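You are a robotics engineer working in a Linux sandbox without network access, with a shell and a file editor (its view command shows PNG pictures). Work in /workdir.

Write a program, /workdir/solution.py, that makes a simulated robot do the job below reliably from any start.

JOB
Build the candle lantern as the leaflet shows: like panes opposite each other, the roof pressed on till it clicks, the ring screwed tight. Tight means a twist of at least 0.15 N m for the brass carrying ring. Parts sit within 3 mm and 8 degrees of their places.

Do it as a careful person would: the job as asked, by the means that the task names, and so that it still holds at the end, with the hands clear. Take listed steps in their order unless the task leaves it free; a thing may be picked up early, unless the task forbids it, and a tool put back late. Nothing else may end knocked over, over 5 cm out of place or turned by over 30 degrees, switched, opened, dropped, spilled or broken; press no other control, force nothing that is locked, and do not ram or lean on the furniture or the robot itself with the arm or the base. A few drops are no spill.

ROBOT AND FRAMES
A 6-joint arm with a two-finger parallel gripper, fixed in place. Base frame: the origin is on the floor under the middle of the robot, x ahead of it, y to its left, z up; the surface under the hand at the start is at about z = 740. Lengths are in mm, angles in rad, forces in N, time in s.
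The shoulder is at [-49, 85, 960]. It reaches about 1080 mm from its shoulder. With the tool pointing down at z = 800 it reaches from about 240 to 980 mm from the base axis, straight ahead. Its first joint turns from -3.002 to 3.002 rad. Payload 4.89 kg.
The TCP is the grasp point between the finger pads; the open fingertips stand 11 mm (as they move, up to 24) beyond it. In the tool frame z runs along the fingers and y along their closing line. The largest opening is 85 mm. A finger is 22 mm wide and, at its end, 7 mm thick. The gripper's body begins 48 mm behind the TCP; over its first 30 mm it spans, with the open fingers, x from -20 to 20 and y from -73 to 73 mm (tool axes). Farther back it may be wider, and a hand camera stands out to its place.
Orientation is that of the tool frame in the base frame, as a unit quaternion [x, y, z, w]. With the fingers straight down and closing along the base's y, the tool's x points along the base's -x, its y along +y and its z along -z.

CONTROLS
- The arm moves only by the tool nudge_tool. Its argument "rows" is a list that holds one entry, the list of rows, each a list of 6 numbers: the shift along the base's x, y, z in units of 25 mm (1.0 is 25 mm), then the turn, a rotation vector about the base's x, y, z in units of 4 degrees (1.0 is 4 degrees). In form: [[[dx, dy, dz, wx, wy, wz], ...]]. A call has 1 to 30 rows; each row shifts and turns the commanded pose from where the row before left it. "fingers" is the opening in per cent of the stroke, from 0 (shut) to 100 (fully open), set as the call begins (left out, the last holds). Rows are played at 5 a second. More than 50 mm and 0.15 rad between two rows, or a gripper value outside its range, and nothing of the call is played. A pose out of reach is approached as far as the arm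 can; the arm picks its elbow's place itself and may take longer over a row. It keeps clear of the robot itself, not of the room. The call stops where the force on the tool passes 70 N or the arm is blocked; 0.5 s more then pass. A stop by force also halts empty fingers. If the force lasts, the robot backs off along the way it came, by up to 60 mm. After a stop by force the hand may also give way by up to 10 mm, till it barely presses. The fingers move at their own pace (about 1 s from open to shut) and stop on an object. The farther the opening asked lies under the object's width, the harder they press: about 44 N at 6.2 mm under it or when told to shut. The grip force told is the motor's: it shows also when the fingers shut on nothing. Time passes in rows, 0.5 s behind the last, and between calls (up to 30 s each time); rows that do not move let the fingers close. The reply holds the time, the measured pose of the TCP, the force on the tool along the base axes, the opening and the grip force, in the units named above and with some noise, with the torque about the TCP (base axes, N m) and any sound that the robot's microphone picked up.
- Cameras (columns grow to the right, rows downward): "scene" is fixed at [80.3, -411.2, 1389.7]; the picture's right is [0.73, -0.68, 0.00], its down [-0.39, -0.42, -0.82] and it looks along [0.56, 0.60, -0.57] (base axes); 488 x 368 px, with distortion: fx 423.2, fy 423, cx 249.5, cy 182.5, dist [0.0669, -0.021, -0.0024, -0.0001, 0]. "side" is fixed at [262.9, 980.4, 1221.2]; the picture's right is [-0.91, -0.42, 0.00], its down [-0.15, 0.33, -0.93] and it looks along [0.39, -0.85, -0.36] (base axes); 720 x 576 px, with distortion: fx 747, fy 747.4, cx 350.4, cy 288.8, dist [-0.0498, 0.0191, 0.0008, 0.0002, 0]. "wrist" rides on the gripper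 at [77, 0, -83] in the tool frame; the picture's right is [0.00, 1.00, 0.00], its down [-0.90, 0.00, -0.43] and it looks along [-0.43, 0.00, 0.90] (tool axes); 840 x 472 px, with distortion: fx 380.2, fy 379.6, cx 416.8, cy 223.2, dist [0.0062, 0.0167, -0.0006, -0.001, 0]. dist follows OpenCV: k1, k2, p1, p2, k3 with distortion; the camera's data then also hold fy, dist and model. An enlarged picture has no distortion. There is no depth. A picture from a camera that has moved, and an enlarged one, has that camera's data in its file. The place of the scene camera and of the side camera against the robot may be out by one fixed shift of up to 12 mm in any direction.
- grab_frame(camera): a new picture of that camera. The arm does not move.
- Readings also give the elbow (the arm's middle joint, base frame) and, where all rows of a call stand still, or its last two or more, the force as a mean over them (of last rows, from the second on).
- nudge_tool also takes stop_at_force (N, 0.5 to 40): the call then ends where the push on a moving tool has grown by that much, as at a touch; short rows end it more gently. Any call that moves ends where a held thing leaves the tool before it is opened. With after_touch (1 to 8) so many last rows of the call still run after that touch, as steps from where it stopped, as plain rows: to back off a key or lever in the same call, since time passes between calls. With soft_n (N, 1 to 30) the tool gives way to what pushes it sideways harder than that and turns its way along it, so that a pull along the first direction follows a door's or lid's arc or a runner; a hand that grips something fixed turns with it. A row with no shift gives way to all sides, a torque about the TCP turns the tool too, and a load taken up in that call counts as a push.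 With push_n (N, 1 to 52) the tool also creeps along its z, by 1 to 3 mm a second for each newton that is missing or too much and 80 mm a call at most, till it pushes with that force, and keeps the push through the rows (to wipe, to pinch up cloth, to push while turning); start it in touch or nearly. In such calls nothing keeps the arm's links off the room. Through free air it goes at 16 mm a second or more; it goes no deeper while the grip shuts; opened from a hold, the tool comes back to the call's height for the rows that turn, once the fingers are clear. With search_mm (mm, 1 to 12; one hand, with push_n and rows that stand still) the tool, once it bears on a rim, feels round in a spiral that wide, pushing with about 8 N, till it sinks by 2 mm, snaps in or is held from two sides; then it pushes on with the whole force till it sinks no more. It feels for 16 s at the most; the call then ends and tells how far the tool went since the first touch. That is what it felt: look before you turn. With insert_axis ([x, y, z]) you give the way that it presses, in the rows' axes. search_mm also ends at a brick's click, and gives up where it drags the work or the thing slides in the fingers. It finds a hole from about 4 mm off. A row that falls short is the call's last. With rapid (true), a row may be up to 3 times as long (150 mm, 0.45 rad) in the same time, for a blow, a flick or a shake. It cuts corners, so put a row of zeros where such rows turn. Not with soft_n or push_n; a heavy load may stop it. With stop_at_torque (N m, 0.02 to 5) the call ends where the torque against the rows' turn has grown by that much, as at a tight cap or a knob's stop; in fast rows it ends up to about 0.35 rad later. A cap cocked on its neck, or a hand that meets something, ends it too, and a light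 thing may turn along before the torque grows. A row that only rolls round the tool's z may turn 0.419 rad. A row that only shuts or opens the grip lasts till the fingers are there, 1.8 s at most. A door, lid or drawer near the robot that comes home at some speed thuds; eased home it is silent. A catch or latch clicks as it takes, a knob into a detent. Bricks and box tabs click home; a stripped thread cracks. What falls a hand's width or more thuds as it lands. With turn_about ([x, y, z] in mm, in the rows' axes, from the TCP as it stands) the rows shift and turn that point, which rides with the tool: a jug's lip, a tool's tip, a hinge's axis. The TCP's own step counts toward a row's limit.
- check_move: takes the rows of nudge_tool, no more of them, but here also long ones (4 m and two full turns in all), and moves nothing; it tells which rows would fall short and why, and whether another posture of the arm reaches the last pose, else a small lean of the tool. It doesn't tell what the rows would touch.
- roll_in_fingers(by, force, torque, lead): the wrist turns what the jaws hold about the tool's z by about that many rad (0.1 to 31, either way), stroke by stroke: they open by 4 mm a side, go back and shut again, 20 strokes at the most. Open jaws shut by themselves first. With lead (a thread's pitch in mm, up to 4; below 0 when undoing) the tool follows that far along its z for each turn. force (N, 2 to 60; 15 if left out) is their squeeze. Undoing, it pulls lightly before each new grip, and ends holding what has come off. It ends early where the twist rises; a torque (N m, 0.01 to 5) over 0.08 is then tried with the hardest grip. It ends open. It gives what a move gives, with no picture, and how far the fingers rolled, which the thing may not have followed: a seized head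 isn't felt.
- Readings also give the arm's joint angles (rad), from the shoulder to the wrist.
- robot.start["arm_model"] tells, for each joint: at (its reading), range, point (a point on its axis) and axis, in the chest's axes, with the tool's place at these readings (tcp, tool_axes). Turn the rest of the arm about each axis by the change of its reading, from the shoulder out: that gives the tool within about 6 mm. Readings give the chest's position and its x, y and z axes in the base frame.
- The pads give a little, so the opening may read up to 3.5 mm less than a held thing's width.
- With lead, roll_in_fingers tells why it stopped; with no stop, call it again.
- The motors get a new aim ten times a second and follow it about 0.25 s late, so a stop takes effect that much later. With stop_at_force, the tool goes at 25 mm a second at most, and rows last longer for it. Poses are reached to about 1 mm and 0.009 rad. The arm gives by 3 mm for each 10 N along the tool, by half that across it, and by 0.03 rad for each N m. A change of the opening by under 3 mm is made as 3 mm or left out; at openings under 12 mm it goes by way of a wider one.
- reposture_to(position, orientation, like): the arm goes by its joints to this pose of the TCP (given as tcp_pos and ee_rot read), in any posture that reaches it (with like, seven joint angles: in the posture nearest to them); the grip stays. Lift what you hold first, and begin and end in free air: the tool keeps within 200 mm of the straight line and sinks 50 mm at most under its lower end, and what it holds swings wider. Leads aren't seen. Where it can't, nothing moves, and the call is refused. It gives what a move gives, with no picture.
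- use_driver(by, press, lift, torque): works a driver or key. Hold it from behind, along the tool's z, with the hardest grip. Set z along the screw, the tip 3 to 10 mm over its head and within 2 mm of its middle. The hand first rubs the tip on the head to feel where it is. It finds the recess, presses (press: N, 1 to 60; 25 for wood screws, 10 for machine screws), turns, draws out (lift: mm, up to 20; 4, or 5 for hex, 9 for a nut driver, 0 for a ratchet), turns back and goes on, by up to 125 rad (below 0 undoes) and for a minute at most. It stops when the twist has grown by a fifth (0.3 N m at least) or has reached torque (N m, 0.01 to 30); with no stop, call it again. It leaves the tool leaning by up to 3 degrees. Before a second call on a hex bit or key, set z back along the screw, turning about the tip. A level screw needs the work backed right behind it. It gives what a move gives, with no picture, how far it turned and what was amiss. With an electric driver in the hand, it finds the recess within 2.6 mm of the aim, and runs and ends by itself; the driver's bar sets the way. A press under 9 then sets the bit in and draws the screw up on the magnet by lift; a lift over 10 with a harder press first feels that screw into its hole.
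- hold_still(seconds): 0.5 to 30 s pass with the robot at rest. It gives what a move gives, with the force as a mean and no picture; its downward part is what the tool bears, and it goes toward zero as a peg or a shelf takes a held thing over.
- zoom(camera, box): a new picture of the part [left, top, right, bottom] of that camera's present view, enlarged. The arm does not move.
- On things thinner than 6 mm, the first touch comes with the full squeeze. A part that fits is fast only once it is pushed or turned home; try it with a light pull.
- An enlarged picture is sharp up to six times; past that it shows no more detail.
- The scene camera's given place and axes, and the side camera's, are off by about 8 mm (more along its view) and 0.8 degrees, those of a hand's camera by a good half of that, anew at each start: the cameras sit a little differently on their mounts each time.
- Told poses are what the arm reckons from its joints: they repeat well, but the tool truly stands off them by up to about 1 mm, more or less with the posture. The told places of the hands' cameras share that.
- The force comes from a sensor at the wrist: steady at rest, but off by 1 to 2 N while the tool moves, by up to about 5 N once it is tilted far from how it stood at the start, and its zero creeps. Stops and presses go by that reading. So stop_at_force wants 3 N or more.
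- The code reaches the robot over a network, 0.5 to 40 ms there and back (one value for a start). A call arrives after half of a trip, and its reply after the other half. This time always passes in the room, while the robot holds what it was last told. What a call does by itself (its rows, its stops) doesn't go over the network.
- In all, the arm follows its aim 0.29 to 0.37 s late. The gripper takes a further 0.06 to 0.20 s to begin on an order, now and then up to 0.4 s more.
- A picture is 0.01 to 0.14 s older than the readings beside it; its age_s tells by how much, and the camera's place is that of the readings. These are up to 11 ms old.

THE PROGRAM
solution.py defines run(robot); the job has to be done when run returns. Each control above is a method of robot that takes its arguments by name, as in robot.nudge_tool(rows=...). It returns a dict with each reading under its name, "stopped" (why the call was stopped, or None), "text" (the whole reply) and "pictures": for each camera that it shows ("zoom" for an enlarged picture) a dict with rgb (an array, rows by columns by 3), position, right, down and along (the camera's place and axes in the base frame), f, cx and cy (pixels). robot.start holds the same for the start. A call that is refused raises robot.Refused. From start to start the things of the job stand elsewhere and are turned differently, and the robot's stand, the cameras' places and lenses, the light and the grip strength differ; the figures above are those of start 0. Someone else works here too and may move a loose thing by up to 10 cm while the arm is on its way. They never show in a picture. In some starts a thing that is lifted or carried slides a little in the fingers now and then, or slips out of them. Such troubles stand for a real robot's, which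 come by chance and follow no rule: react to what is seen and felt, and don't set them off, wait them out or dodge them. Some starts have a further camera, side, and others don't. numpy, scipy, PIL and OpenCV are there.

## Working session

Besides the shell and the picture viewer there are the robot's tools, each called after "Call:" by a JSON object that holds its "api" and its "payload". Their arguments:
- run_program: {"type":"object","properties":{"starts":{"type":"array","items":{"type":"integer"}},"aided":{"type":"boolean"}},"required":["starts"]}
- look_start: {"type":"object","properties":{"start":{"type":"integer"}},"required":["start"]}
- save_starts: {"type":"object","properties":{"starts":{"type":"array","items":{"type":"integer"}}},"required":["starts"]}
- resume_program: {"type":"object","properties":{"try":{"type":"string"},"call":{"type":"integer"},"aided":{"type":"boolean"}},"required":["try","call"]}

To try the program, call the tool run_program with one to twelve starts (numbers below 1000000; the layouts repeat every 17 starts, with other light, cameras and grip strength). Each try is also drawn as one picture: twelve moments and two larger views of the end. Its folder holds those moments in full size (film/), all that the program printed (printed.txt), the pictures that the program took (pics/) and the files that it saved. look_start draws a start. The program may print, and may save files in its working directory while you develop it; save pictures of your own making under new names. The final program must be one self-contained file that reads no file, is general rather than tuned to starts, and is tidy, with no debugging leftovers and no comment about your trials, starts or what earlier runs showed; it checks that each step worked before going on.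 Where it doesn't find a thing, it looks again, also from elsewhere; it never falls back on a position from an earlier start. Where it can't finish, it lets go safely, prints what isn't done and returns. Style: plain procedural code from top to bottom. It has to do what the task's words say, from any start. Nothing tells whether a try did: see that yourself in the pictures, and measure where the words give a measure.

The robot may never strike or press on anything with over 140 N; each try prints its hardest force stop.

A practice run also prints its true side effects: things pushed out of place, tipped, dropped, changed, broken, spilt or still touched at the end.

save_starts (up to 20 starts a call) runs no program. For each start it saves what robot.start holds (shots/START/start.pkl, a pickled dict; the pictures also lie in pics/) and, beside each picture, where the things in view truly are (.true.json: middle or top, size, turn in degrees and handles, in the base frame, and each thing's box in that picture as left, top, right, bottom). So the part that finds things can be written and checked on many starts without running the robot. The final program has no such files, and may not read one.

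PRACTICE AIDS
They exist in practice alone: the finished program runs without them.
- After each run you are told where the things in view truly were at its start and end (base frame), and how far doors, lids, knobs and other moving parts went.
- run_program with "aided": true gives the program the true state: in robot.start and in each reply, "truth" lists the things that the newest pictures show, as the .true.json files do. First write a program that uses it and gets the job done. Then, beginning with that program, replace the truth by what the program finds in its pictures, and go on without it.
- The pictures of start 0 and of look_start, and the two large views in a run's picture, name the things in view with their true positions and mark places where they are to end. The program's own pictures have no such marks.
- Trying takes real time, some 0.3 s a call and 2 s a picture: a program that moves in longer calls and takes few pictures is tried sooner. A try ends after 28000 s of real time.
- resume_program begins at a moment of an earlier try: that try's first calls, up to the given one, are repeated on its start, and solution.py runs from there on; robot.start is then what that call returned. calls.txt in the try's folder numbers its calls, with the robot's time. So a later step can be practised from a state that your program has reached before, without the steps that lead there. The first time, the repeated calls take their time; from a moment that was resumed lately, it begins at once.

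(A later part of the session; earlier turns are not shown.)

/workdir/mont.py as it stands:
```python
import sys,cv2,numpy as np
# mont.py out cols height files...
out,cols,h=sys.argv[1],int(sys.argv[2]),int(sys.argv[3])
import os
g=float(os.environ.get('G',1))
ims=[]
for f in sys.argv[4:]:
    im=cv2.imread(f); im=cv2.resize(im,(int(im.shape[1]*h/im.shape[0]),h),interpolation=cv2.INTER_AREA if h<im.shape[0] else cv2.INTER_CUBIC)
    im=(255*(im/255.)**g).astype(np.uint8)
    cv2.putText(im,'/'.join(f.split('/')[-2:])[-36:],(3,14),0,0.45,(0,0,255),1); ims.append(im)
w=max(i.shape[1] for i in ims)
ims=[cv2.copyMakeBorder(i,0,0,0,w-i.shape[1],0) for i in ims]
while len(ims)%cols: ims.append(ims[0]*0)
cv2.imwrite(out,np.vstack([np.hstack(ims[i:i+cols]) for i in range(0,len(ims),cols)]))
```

Call:
{"api": "run_program", "payload": {"starts": [75,76,77,78,79,80,81,82,83,84,85,86]}}

```text
start 75: the program ran to its end; ended at 906 s after 556 calls; force stops 0; side effects: none; picture: runs/039_start75/film.png
truly, at the start (base frame, mm): cast lantern frame middle [570.0, 220.0, 801.0], turned 103.0 degrees; brass candle cup middle [673.0, 93.0, 760.0], turned -164.0 degrees; beeswax candle middle [732.0, -97.0, 768.0], turned -163.0 degrees; amber glass pane middle [703.0, 393.0, 800.0], turned -27.0 degrees; green glass pane middle [739.0, 465.0, 800.0], turned -27.0 degrees; amber glass pane middle [721.0, 429.0, 800.0], turned -27.0 degrees; green glass pane middle [758.0, 500.0, 800.0], turned -27.0 degrees; chimney cowl middle [913.0, -61.0, 747.0], turned -103.0 degrees; copper lantern roof middle [848.0, 119.0, 780.0], turned -137.0 degrees; brass carrying ring middle [825.0, 276.0, 747.0], turned -134.0 degrees
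truly, at the end (base frame, mm): cast lantern frame middle [571.0, 220.0, 801.0], turned 103.0 degrees; brass candle cup middle [571.0, 220.0, 774.0], turned -138.0 degrees; beeswax candle middle [571.0, 220.0, 806.0], turned -133.0 degrees; amber glass pane middle [582.0, 174.0, 806.0], turned 13.0 degrees; green glass pane middle [617.0, 232.0, 806.0], turned -77.0 degrees; amber glass pane middle [560.0, 266.0, 806.0], turned 13.0 degrees; green glass pane middle [525.0, 210.0, 806.0], turned -77.0 degrees; chimney cowl middle [570.0, 220.0, 919.0], turned -75.0 degrees; copper lantern roof middle [571.0, 220.0, 894.0], turned -167.0 degrees; brass carrying ring middle [571.0, 220.0, 949.0], turned 11.0 degrees
Setback: the second green pane slipped.
Setback: the roof is no longer where it was.
The roof has clicked home.
The ring is tight at 0.33 N m.
The lantern is built.

start 76: the program ran to its end; ended at 902 s after 507 calls; force stops 0; side effects: none; picture: runs/039_start76/film.png
truly, at the start (base frame, mm): cast lantern frame middle [704.0, 147.0, 801.0], turned -52.0 degrees; brass candle cup middle [518.0, 63.0, 760.0], turned -158.0 degrees; beeswax candle middle [547.0, 133.0, 768.0], turned -81.0 degrees; amber glass pane middle [580.0, 337.0, 800.0], turned -34.0 degrees; green glass pane middle [625.0, 403.0, 800.0], turned -34.0 degrees; amber glass pane middle [602.0, 370.0, 800.0], turned -34.0 degrees; green glass pane middle [647.0, 436.0, 800.0], turned -34.0 degrees; chimney cowl middle [701.0, -27.0, 747.0], turned 50.0 degrees; copper lantern roof middle [946.0, -23.0, 780.0], turned 91.0 degrees; brass carrying ring middle [756.0, 519.0, 747.0], turned 32.0 degrees; slotted pane rack middle [614.0, 386.0, 752.0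], turned -34.0 degrees
truly, at the end (base frame, mm): cast lantern frame middle [704.0, 147.0, 801.0], turned -52.0 degrees; brass candle cup middle [704.0, 148.0, 774.0], turned -134.0 degrees; beeswax candle middle [704.0, 148.0, 806.0], turned -40.0 degrees; amber glass pane middle [734.0, 110.0, 806.0], turned 38.0 degrees; green glass pane middle [741.0, 177.0, 806.0], turned -52.0 degrees; amber glass pane middle [675.0, 184.0, 806.0], turned 38.0 degrees; green glass pane middle [666.0, 118.0, 806.0], turned -52.0 degrees; chimney cowl middle [703.0, 148.0, 919.0], turned 118.0 degrees; copper lantern roof middle [704.0, 147.0, 894.0], turned 128.0 degrees; brass carrying ring middle [704.0, 147.0, 949.0], turned 177.0 degrees
Setback: the roof slipped.
The roof has clicked home.
The ring is tight at 0.39 N m.
The lantern is built.

start 77: the program ran to its end; ended at 918 s after 531 calls; force stops 0; side effects: none; picture: runs/039_start77/film.png
truly, at the start (base frame, mm): cast lantern frame middle [599.0, 339.0, 801.0], turned 169.0 degrees; brass candle cup middle [531.0, 181.0, 760.0], turned 49.0 degrees; beeswax candle middle [817.0, 327.0, 768.0], turned -26.0 degrees; amber glass pane middle [629.0, 447.0, 800.0], turned -5.0 degrees; green glass pane middle [636.0, 526.0, 800.0], turned -5.0 degrees; amber glass pane middle [632.0, 487.0, 800.0], turned -5.0 degrees; green glass pane middle [639.0, 566.0, 800.0], turned -5.0 degrees; chimney cowl middle [759.0, -6.0, 747.0], turned -129.0 degrees; copper lantern roof middle [665.0, 140.0, 780.0], turned 161.0 degrees; brass carrying ring middle [771.0, 383.0, 747.0], turned -10.0 degrees
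truly, at the end (base frame, mm): cast lantern frame middle [599.0, 339.0, 801.0], turned 169.0 degrees; brass candle cup middle [599.0, 339.0, 774.0], turned 29.0 degrees; beeswax candle middle [599.0, 339.0, 806.0], turned -39.0 degrees; amber glass pane middle [553.0, 349.0, 806.0], turned 79.0 degrees; green glass pane middle [590.0, 293.0, 806.0], turned -11.0 degrees; amber glass pane middle [645.0, 330.0, 806.0], turned 79.0 degrees; green glass pane middle [609.0, 385.0, 806.0], turned -11.0 degrees; chimney cowl middle [599.0, 339.0, 919.0], turned -125.0 degrees; copper lantern roof middle [599.0, 339.0, 894.0], turned 168.0 degrees; brass carrying ring middle [599.0, 339.0, 949.0], turned 17.0 degrees; slotted pane rack middle [634.0, 507.0, 752.0], turned -5.0 degrees
Setback: the cup is no longer where it was.
The roof has clicked home.
The ring is tight at 0.34 N m.
The lantern is built.

start 78: the program ran to its end; ended at 960 s after 573 calls; force stops 0; side effects: none; picture: runs/039_start78/film.png
truly, at the start (base frame, mm): cast lantern frame middle [769.0, 306.0, 801.0], turned 134.0 degrees; brass candle cup middle [473.0, 383.0, 760.0], turned -144.0 degrees; beeswax candle middle [643.0, 239.0, 768.0], turned 71.0 degrees; amber glass pane middle [620.0, 480.0, 800.0], turned -13.0 degrees; green glass pane middle [639.0, 558.0, 800.0], turned -13.0 degrees; amber glass pane middle [629.0, 519.0, 800.0], turned -13.0 degrees; green glass pane middle [648.0, 597.0, 800.0], turned -13.0 degrees; chimney cowl middle [542.0, -18.0, 747.0], turned -131.0 degrees; copper lantern roof middle [790.0, 93.0, 780.0], turned 63.0 degrees; brass carrying ring middle [860.0, 476.0, 747.0], turned 107.0 degrees
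truly, at the end (base frame, mm): cast lantern frame middle [769.0, 306.0, 801.0], turned 134.0 degrees; brass candle cup middle [769.0, 307.0, 774.0], turned -130.0 degrees; beeswax candle middle [770.0, 306.0, 806.0], turned 103.0 degrees; amber glass pane middle [801.0, 273.0, 806.0], turned 44.0 degrees; green glass pane middle [802.0, 339.0, 806.0], turned -47.0 degrees; amber glass pane middle [737.0, 341.0, 806.0], turned 44.0 degrees; green glass pane middle [735.0, 274.0, 806.0], turned -46.0 degrees; chimney cowl middle [769.0, 307.0, 919.0], turned -71.0 degrees; copper lantern roof middle [769.0, 306.0, 894.0], turned 134.0 degrees; brass carrying ring middle [769.0, 306.0, 949.0], turned 15.0 degrees; lantern leaflet middle [1033.0, 263.0, 873.0], turned -84.0 degrees
The roof has clicked home.
Setback: the ring slipped.
The ring is tight at 0.31 N m.
The lantern is built.

start 79: the program ran to its end; ended at 974 s after 572 calls; force stops 0; side effects: none; picture: runs/039_start79/film.png
truly, at the start (base frame, mm): cast lantern frame middle [583.0, 445.0, 801.0], turned -64.0 degrees; brass candle cup middle [872.0, 279.0, 760.0], turned -140.0 degrees; beeswax candle middle [726.0, 77.0, 768.0], turned -86.0 degrees; amber glass pane middle [779.0, 381.0, 800.0], turned -34.0 degrees; green glass pane middle [824.0, 448.0, 800.0], turned -34.0 degrees; amber glass pane middle [801.0, 414.0, 800.0], turned -34.0 degrees; green glass pane middle [846.0, 481.0, 800.0], turned -34.0 degrees; chimney cowl middle [620.0, -10.0, 747.0], turned -155.0 degrees; copper lantern roof middle [711.0, 214.0, 780.0], turned -157.0 degrees; brass carrying ring middle [562.0, 263.0, 747.0], turned -66.0 degrees
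truly, at the end (base frame, mm): cast lantern frame middle [583.0, 445.0, 801.0], turned -64.0 degrees; brass candle cup middle [583.0, 446.0, 774.0], turned -131.0 degrees; beeswax candle middle [582.0, 446.0, 806.0], turned -56.0 degrees; amber glass pane middle [603.0, 403.0, 806.0], turned 26.0 degrees; green glass pane middle [625.0, 466.0, 806.0], turned 116.0 degrees; amber glass pane middle [562.0, 487.0, 806.0], turned 26.0 degrees; green glass pane middle [541.0, 424.0, 806.0], turned 116.0 degrees; chimney cowl middle [583.0, 445.0, 919.0], turned -109.0 degrees; copper lantern roof middle [583.0, 445.0, 894.0], turned -154.0 degrees; brass carrying ring middle [583.0, 445.0, 949.0], turned 24.0 degrees
Setback: the first green pane slipped.
The roof has clicked home.
Setback: the cowl slipped.
Setback: the cowl slipped.
The ring is tight at 0.33 N m.
The lantern is built.

start 80: the program ran to its end; ended at 879 s after 503 calls; force stops 0; side effects: none; picture: runs/039_start80/film.png
truly, at the start (base frame, mm): cast lantern frame middle [493.0, 405.0, 801.0], turned 153.0 degrees; brass candle cup middle [680.0, 191.0, 760.0], turned -56.0 degrees; beeswax candle middle [681.0, 270.0, 768.0], turned -179.0 degrees; amber glass pane middle [691.0, 385.0, 800.0], turned -5.0 degrees; green glass pane middle [699.0, 465.0, 800.0], turned -5.0 degrees; amber glass pane middle [695.0, 425.0, 800.0], turned -5.0 degrees; green glass pane middle [702.0, 505.0, 800.0], turned -5.0 degrees; chimney cowl middle [534.0, -172.0, 747.0], turned 126.0 degrees; copper lantern roof middle [617.0, 42.0, 780.0], turned -156.0 degrees; brass carrying ring middle [597.0, 179.0, 747.0], turned 121.0 degrees; slotted pane rack middle [697.0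, 445.0, 752.0], turned -5.0 degrees
truly, at the end (base frame, mm): cast lantern frame middle [493.0, 405.0, 801.0], turned 153.0 degrees; brass candle cup middle [494.0, 406.0, 774.0], turned 7.0 degrees; beeswax candle middle [494.0, 406.0, 806.0], turned -131.0 degrees; amber glass pane middle [451.0, 426.0, 806.0], turned 63.0 degrees; green glass pane middle [472.0, 363.0, 806.0], turned -27.0 degrees; amber glass pane middle [535.0, 384.0, 806.0], turned 63.0 degrees; green glass pane middle [515.0, 447.0, 806.0], turned -27.0 degrees; chimney cowl middle [494.0, 405.0, 919.0], turned -123.0 degrees; copper lantern roof middle [493.0, 405.0, 894.0], turned -117.0 degrees; brass carrying ring middle [493.0, 405.0, 949.0], turned -149.0 degrees; slotted pane rack middle [697.0, 445.0, 752.0], turned -5.0 degrees
The roof has clicked home.
Setback: the cowl is no longer where it was.
Setback: the cowl is no longer where it was.
The ring is tight at 0.34 N m.
The lantern is built.

start 81: the program ran to its end; ended at 844 s after 480 calls; force stops 0; side effects: none; picture: runs/039_start81/film.png
truly, at the start (base frame, mm): cast lantern frame middle [618.0, 107.0, 801.0], turned 88.0 degrees; brass candle cup middle [645.0, 340.0, 760.0], turned 155.0 degrees; beeswax candle middle [735.0, 243.0, 768.0], turned 58.0 degrees; amber glass pane middle [790.0, 370.0, 800.0], turned 16.0 degrees; green glass pane middle [767.0, 447.0, 800.0], turned 16.0 degrees; amber glass pane middle [779.0, 409.0, 800.0], turned 16.0 degrees; green glass pane middle [756.0, 485.0, 800.0], turned 16.0 degrees; chimney cowl middle [581.0, -41.0, 747.0], turned 93.0 degrees; copper lantern roof middle [800.0, -85.0, 780.0], turned -25.0 degrees; brass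 carrying ring middle [541.0, 340.0, 747.0], turned -64.0 degrees
truly, at the end (base frame, mm): cast lantern frame middle [618.0, 107.0, 801.0], turned 88.0 degrees; brass candle cup middle [619.0, 107.0, 774.0], turned 140.0 degrees; beeswax candle middle [619.0, 106.0, 806.0], turned 55.0 degrees; amber glass pane middle [616.0, 59.0, 806.0], turned -1.0 degrees; green glass pane middle [665.0, 106.0, 806.0], turned -91.0 degrees; amber glass pane middle [620.0, 154.0, 806.0], turned -2.0 degrees; green glass pane middle [572.0, 109.0, 806.0], turned -92.0 degrees; chimney cowl middle [618.0, 107.0, 919.0], turned 123.0 degrees; copper lantern roof middle [618.0, 107.0, 894.0], turned -2.0 degrees; brass carrying ring middle [618.0, 107.0, 949.0], turned -1.0 degrees
The roof has clicked home.
The ring is tight at 0.32 N m.
The lantern is built.

start 82: the program ran to its end; ended at 909 s after 517 calls; force stops 0; side effects: none; picture: runs/039_start82/film.png
truly, at the start (base frame, mm): cast lantern frame middle [602.0, 279.0, 801.0], turned 162.0 degrees; brass candle cup middle [548.0, -101.0, 760.0], turned 65.0 degrees; beeswax candle middle [537.0, -13.0, 768.0], turned -116.0 degrees; amber glass pane middle [616.0, 403.0, 800.0], turned 4.0 degrees; green glass pane middle [611.0, 483.0, 800.0], turned 4.0 degrees; amber glass pane middle [614.0, 443.0, 800.0], turned 4.0 degrees; green glass pane middle [608.0, 523.0, 800.0], turned 4.0 degrees; chimney cowl middle [660.0, -109.0, 747.0], turned 92.0 degrees; copper lantern roof middle [732.0, 31.0, 780.0], turned -164.0 degrees; brass carrying ring middle [751.0, 244.0, 747.0], turned -110.0 degrees
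truly, at the end (base frame, mm): cast lantern frame middle [603.0, 279.0, 801.0], turned 162.0 degrees; brass candle cup middle [603.0, 279.0, 774.0], turned 80.0 degrees; beeswax candle middle [603.0, 279.0, 806.0], turned -116.0 degrees; amber glass pane middle [558.0, 293.0, 806.0], turned 72.0 degrees; green glass pane middle [588.0, 235.0, 806.0], turned -18.0 degrees; amber glass pane middle [647.0, 264.0, 806.0], turned 72.0 degrees; green glass pane middle [618.0, 324.0, 806.0], turned -18.0 degrees; chimney cowl middle [603.0, 279.0, 919.0], turned 103.0 degrees; copper lantern roof middle [603.0, 279.0, 894.0], turned 162.0 degrees; brass carrying ring middle [603.0, 279.0, 949.0], turned 10.0 degrees; slotted pane rack middle [612.0, 463.0, 752.0], turned 4.0 degrees
Setback: the ring slipped.
The roof has clicked home.
The ring is tight at 0.35 N m.
The lantern is built.

start 83: the program ran to its end; ended at 879 s after 508 calls; force stops 0; side effects: none; picture: runs/039_start83/film.png
truly, at the start (base frame, mm): cast lantern frame middle [484.0, 106.0, 801.0], turned 153.0 degrees; brass candle cup middle [724.0, 231.0, 760.0], turned 13.0 degrees; beeswax candle middle [814.0, -24.0, 768.0], turned -133.0 degrees; amber glass pane middle [782.0, 429.0, 800.0], turned 17.0 degrees; green glass pane middle [758.0, 505.0, 800.0], turned 17.0 degrees; amber glass pane middle [770.0, 467.0, 800.0], turned 17.0 degrees; green glass pane middle [746.0, 544.0, 800.0], turned 17.0 degrees; chimney cowl middle [675.0, -2.0, 747.0], turned -16.0 degrees; copper lantern roof middle [589.0, 344.0, 780.0], turned 92.0 degrees; brass carrying ring middle [515.0, 490.0, 747.0], turned 66.0 degrees
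truly, at the end (base frame, mm): cast lantern frame middle [484.0, 106.0, 801.0], turned 153.0 degrees; brass candle cup middle [484.0, 105.0, 774.0], turned -15.0 degrees; beeswax candle middle [484.0, 105.0, 806.0], turned -143.0 degrees; amber glass pane middle [442.0, 126.0, 806.0], turned 63.0 degrees; green glass pane middle [463.0, 63.0, 806.0], turned -26.0 degrees; amber glass pane middle [526.0, 84.0, 806.0], turned 63.0 degrees; green glass pane middle [504.0, 148.0, 806.0], turned -27.0 degrees; chimney cowl middle [483.0, 106.0, 919.0], turned -26.0 degrees; copper lantern roof middle [484.0, 106.0, 894.0], turned 63.0 degrees; brass carrying ring middle [484.0, 106.0, 949.0], turned 171.0 degrees
The roof has clicked home.
The ring is tight at 0.37 N m.
The lantern is built.

start 84: the program ran to its end; ended at 833 s after 483 calls; force stops 0; side effects: none; picture: runs/039_start84/film.png
truly, at the start (base frame, mm): cast lantern frame middle [697.0, 266.0, 801.0], turned -153.0 degrees; brass candle cup middle [627.0, -7.0, 760.0], turned -169.0 degrees; beeswax candle middle [431.0, 211.0, 768.0], turned 14.0 degrees; amber glass pane middle [654.0, 450.0, 800.0], turned -2.0 degrees; green glass pane middle [657.0, 530.0, 800.0], turned -2.0 degrees; amber glass pane middle [656.0, 490.0, 800.0], turned -2.0 degrees; green glass pane middle [658.0, 570.0, 800.0], turned -2.0 degrees; chimney cowl middle [550.0, 291.0, 747.0], turned -29.0 degrees; copper lantern roof middle [501.0, 60.0, 780.0], turned 87.0 degrees; brass carrying ring middle [379.0, 561.0, 747.0], turned -120.0 degrees
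truly, at the end (base frame, mm): cast lantern frame middle [697.0, 266.0, 801.0], turned -153.0 degrees; brass candle cup middle [697.0, 266.0, 774.0], turned -127.0 degrees; beeswax candle middle [697.0, 266.0, 806.0], turned 23.0 degrees; amber glass pane middle [675.0, 307.0, 806.0], turned 27.0 degrees; green glass pane middle [655.0, 244.0, 806.0], turned -63.0 degrees; amber glass pane middle [718.0, 224.0, 806.0], turned 27.0 degrees; green glass pane middle [739.0, 287.0, 806.0], turned -63.0 degrees; chimney cowl middle [696.0, 265.0, 919.0], turned -33.0 degrees; copper lantern roof middle [697.0, 266.0, 894.0], turned 117.0 degrees; brass carrying ring middle [697.0, 266.0, 949.0], turned 6.0 degrees; lantern leaflet middle [927.0, 265.0, 873.0], turned -84.0 degrees
The roof has clicked home.
Setback: the cowl is no longer where it was.
The ring is tight at 0.36 N m.
The lantern is built.

start 85: the program ran to its end; ended at 834 s after 483 calls; force stops 0; side effects: none; picture: runs/039_start85/film.png
truly, at the start (base frame, mm): cast lantern frame middle [567.0, 228.0, 801.0], turned -142.0 degrees; brass candle cup middle [800.0, -142.0, 760.0], turned 91.0 degrees; beeswax candle middle [688.0, -37.0, 768.0], turned 25.0 degrees; amber glass pane middle [789.0, 403.0, 800.0], turned 37.0 degrees; green glass pane middle [740.0, 467.0, 800.0], turned 37.0 degrees; amber glass pane middle [765.0, 435.0, 800.0], turned 37.0 degrees; green glass pane middle [716.0, 499.0, 800.0], turned 37.0 degrees; chimney cowl middle [535.0, -133.0, 747.0], turned -63.0 degrees; copper lantern roof middle [783.0, 116.0, 780.0], turned 27.0 degrees; brass carrying ring middle [798.0, 300.0, 747.0], turned -21.0 degrees
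truly, at the end (base frame, mm): cast lantern frame middle [567.0, 228.0, 801.0], turned -142.0 degrees; brass candle cup middle [567.0, 228.0, 774.0], turned 143.0 degrees; beeswax candle middle [567.0, 228.0, 806.0], turned 77.0 degrees; amber glass pane middle [596.0, 190.0, 806.0], turned 38.0 degrees; green glass pane middle [605.0, 257.0, 806.0], turned -52.0 degrees; amber glass pane middle [538.0, 265.0, 806.0], turned 38.0 degrees; green glass pane middle [530.0, 200.0, 806.0], turned -52.0 degrees; chimney cowl middle [568.0, 228.0, 919.0], turned 5.0 degrees; copper lantern roof middle [567.0, 228.0, 894.0], turned 38.0 degrees; brass carrying ring middle [567.0, 228.0, 949.0], turned 6.0 degrees
The roof has clicked home.
The ring is tight at 0.37 N m.
The lantern is built.

start 86: the program ran to its end; ended at 875 s after 519 calls; force stops 0; side effects: none; picture: runs/039_start86/film.png
truly, at the start (base frame, mm): cast lantern frame middle [784.0, 224.0, 801.0], turned 113.0 degrees; brass candle cup middle [707.0, -33.0, 760.0], turned 124.0 degrees; beeswax candle middle [724.0, 338.0, 768.0], turned 153.0 degrees; amber glass pane middle [779.0, 424.0, 800.0], turned 8.0 degrees; green glass pane middle [768.0, 504.0, 800.0], turned 8.0 degrees; amber glass pane middle [774.0, 464.0, 800.0], turned 8.0 degrees; green glass pane middle [763.0, 543.0, 800.0], turned 8.0 degrees; chimney cowl middle [598.0, 54.0, 747.0], turned 178.0 degrees; copper lantern roof middle [540.0, 244.0, 780.0], turned 59.0 degrees; brass carrying ring middle [624.0, 433.0, 747.0], turned 60.0 degrees
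truly, at the end (base frame, mm): cast lantern frame middle [784.0, 225.0, 801.0], turned 113.0 degrees; brass candle cup middle [785.0, 225.0, 774.0], turned 160.0 degrees; beeswax candle middle [785.0, 224.0, 806.0], turned 119.0 degrees; amber glass pane middle [802.0, 181.0, 806.0], turned 23.0 degrees; green glass pane middle [828.0, 243.0, 806.0], turned -67.0 degrees; amber glass pane middle [766.0, 268.0, 806.0], turned 23.0 degrees; green glass pane middle [741.0, 207.0, 806.0], turned -67.0 degrees; chimney cowl middle [785.0, 224.0, 919.0], turned -145.0 degrees; copper lantern roof middle [784.0, 225.0, 894.0], turned 113.0 degrees; brass carrying ring middle [784.0, 225.0, 949.0], turned 179.0 degrees; lantern leaflet middle [1029.0, 251.0, 873.0], turned -79.0 degrees
The roof has clicked home.
The ring is tight at 0.42 N m.
The lantern is built.
```

```bash
cd /workdir; rm -f v/a.png; python3 mont.py v/a.png 4 300 $(for s in $(seq 75 86); do ls runs/039_start$s/film/11_*; done); cmp solution.py final_v7.py && cmp solution.py runs/039_start86/solution.py && echo same; grep -n -E "open\(|DEV|truth|imwrite|pickle|log\(" solution.py; grep -n "#" solution.py | grep -v -- "-----"; grep -h slipped runs/039_*/printed.txt | sort | uniq -c
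```

```text
same
400:    hue = np.log(pixels[:, :2] / pixels[:, 1:])
409:        red, yellow = np.log(relative[..., 0] / relative[..., 1]), np.log(relative[..., 1] / relative[..., 2])
109:# A way to rest on the table: the tilt, the pivot's height, the width across it, and the spin about the own axis.
112:# shape: convex pieces. period: the turn after which it looks the same when upright (0 if round).
113:# pivot: where along its axis it is gripped when it lies.
114:# width, hold, grips: for the grip from above, the opening, the fingertips' height over the foot, and
115:# the turn between two such grips. play: how far it may shift and turn in that grip.
116:# mouth, bears, seat: the foot's height where it meets its place, where it bears on it, and when home.
117:# slack: how far from that height the touch may come, since a part can slide in the fingers.
118:# "edge" is a pane's top edge, which stands in for the clear pane in pictures.
1006:    # A low pivot is taken with a corner of the pads, which keeps their other corner off the table.
1150:                # Once the roof is on, the arm cannot reach low behind the lantern.
      2 Setback: the cowl slipped.
      1 Setback: the first green pane slipped.
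      2 Setback: the ring slipped.
      1 Setback: the roof slipped.
      1 Setback: the second green pane slipped.
```

View /workdir/v/a.png

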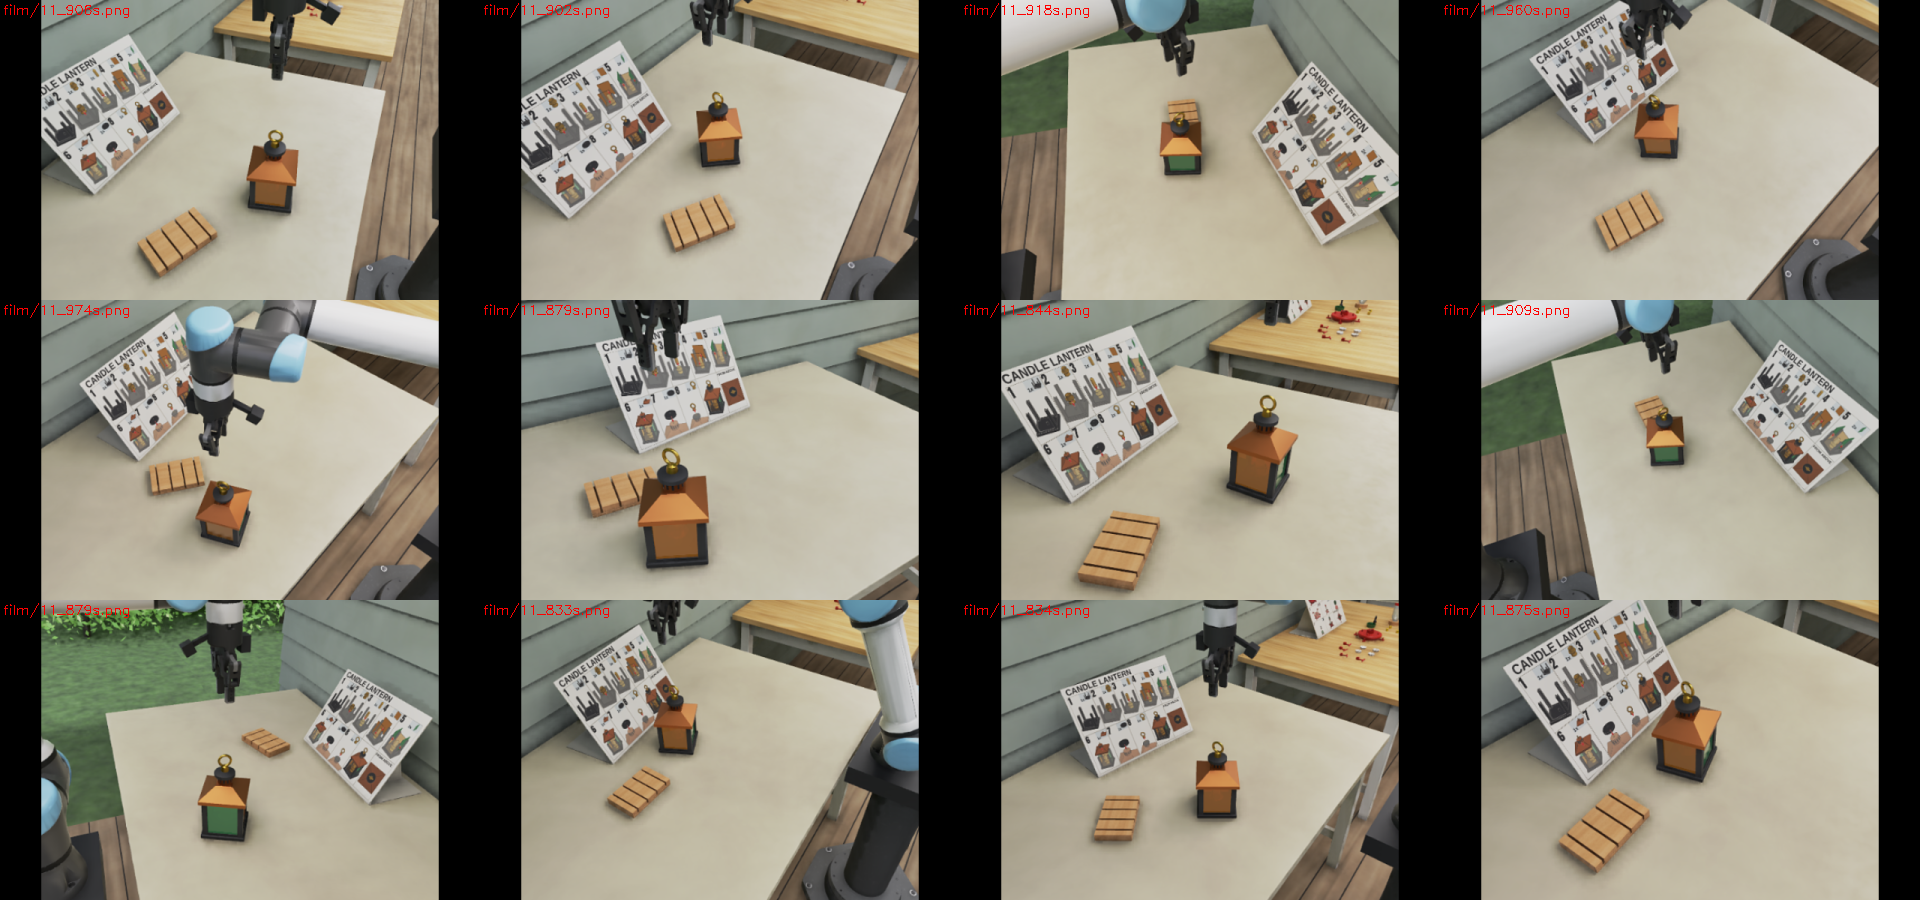

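View /workdir/runs/039_start79/film.png

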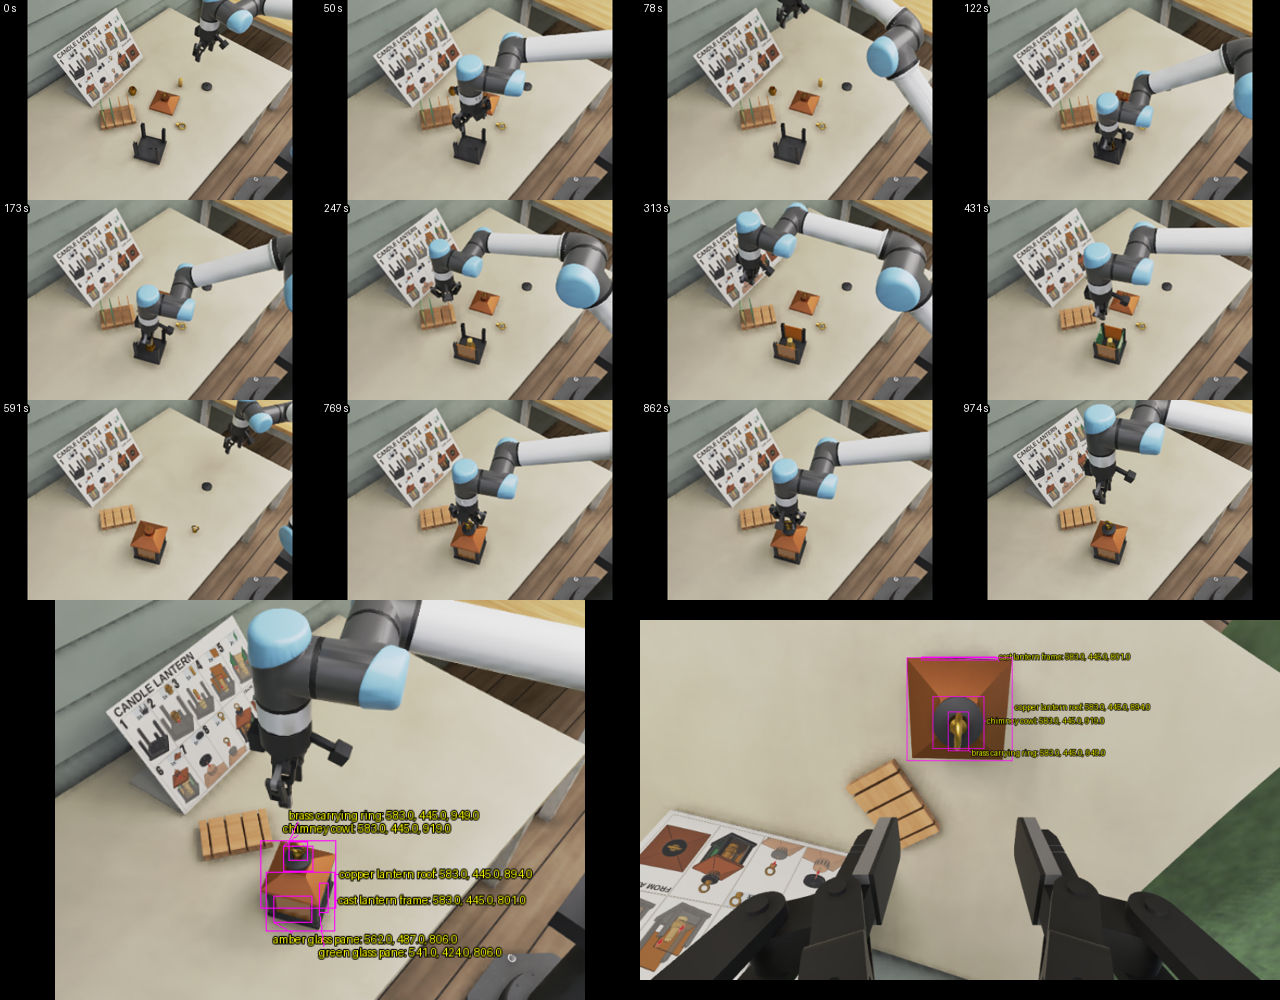

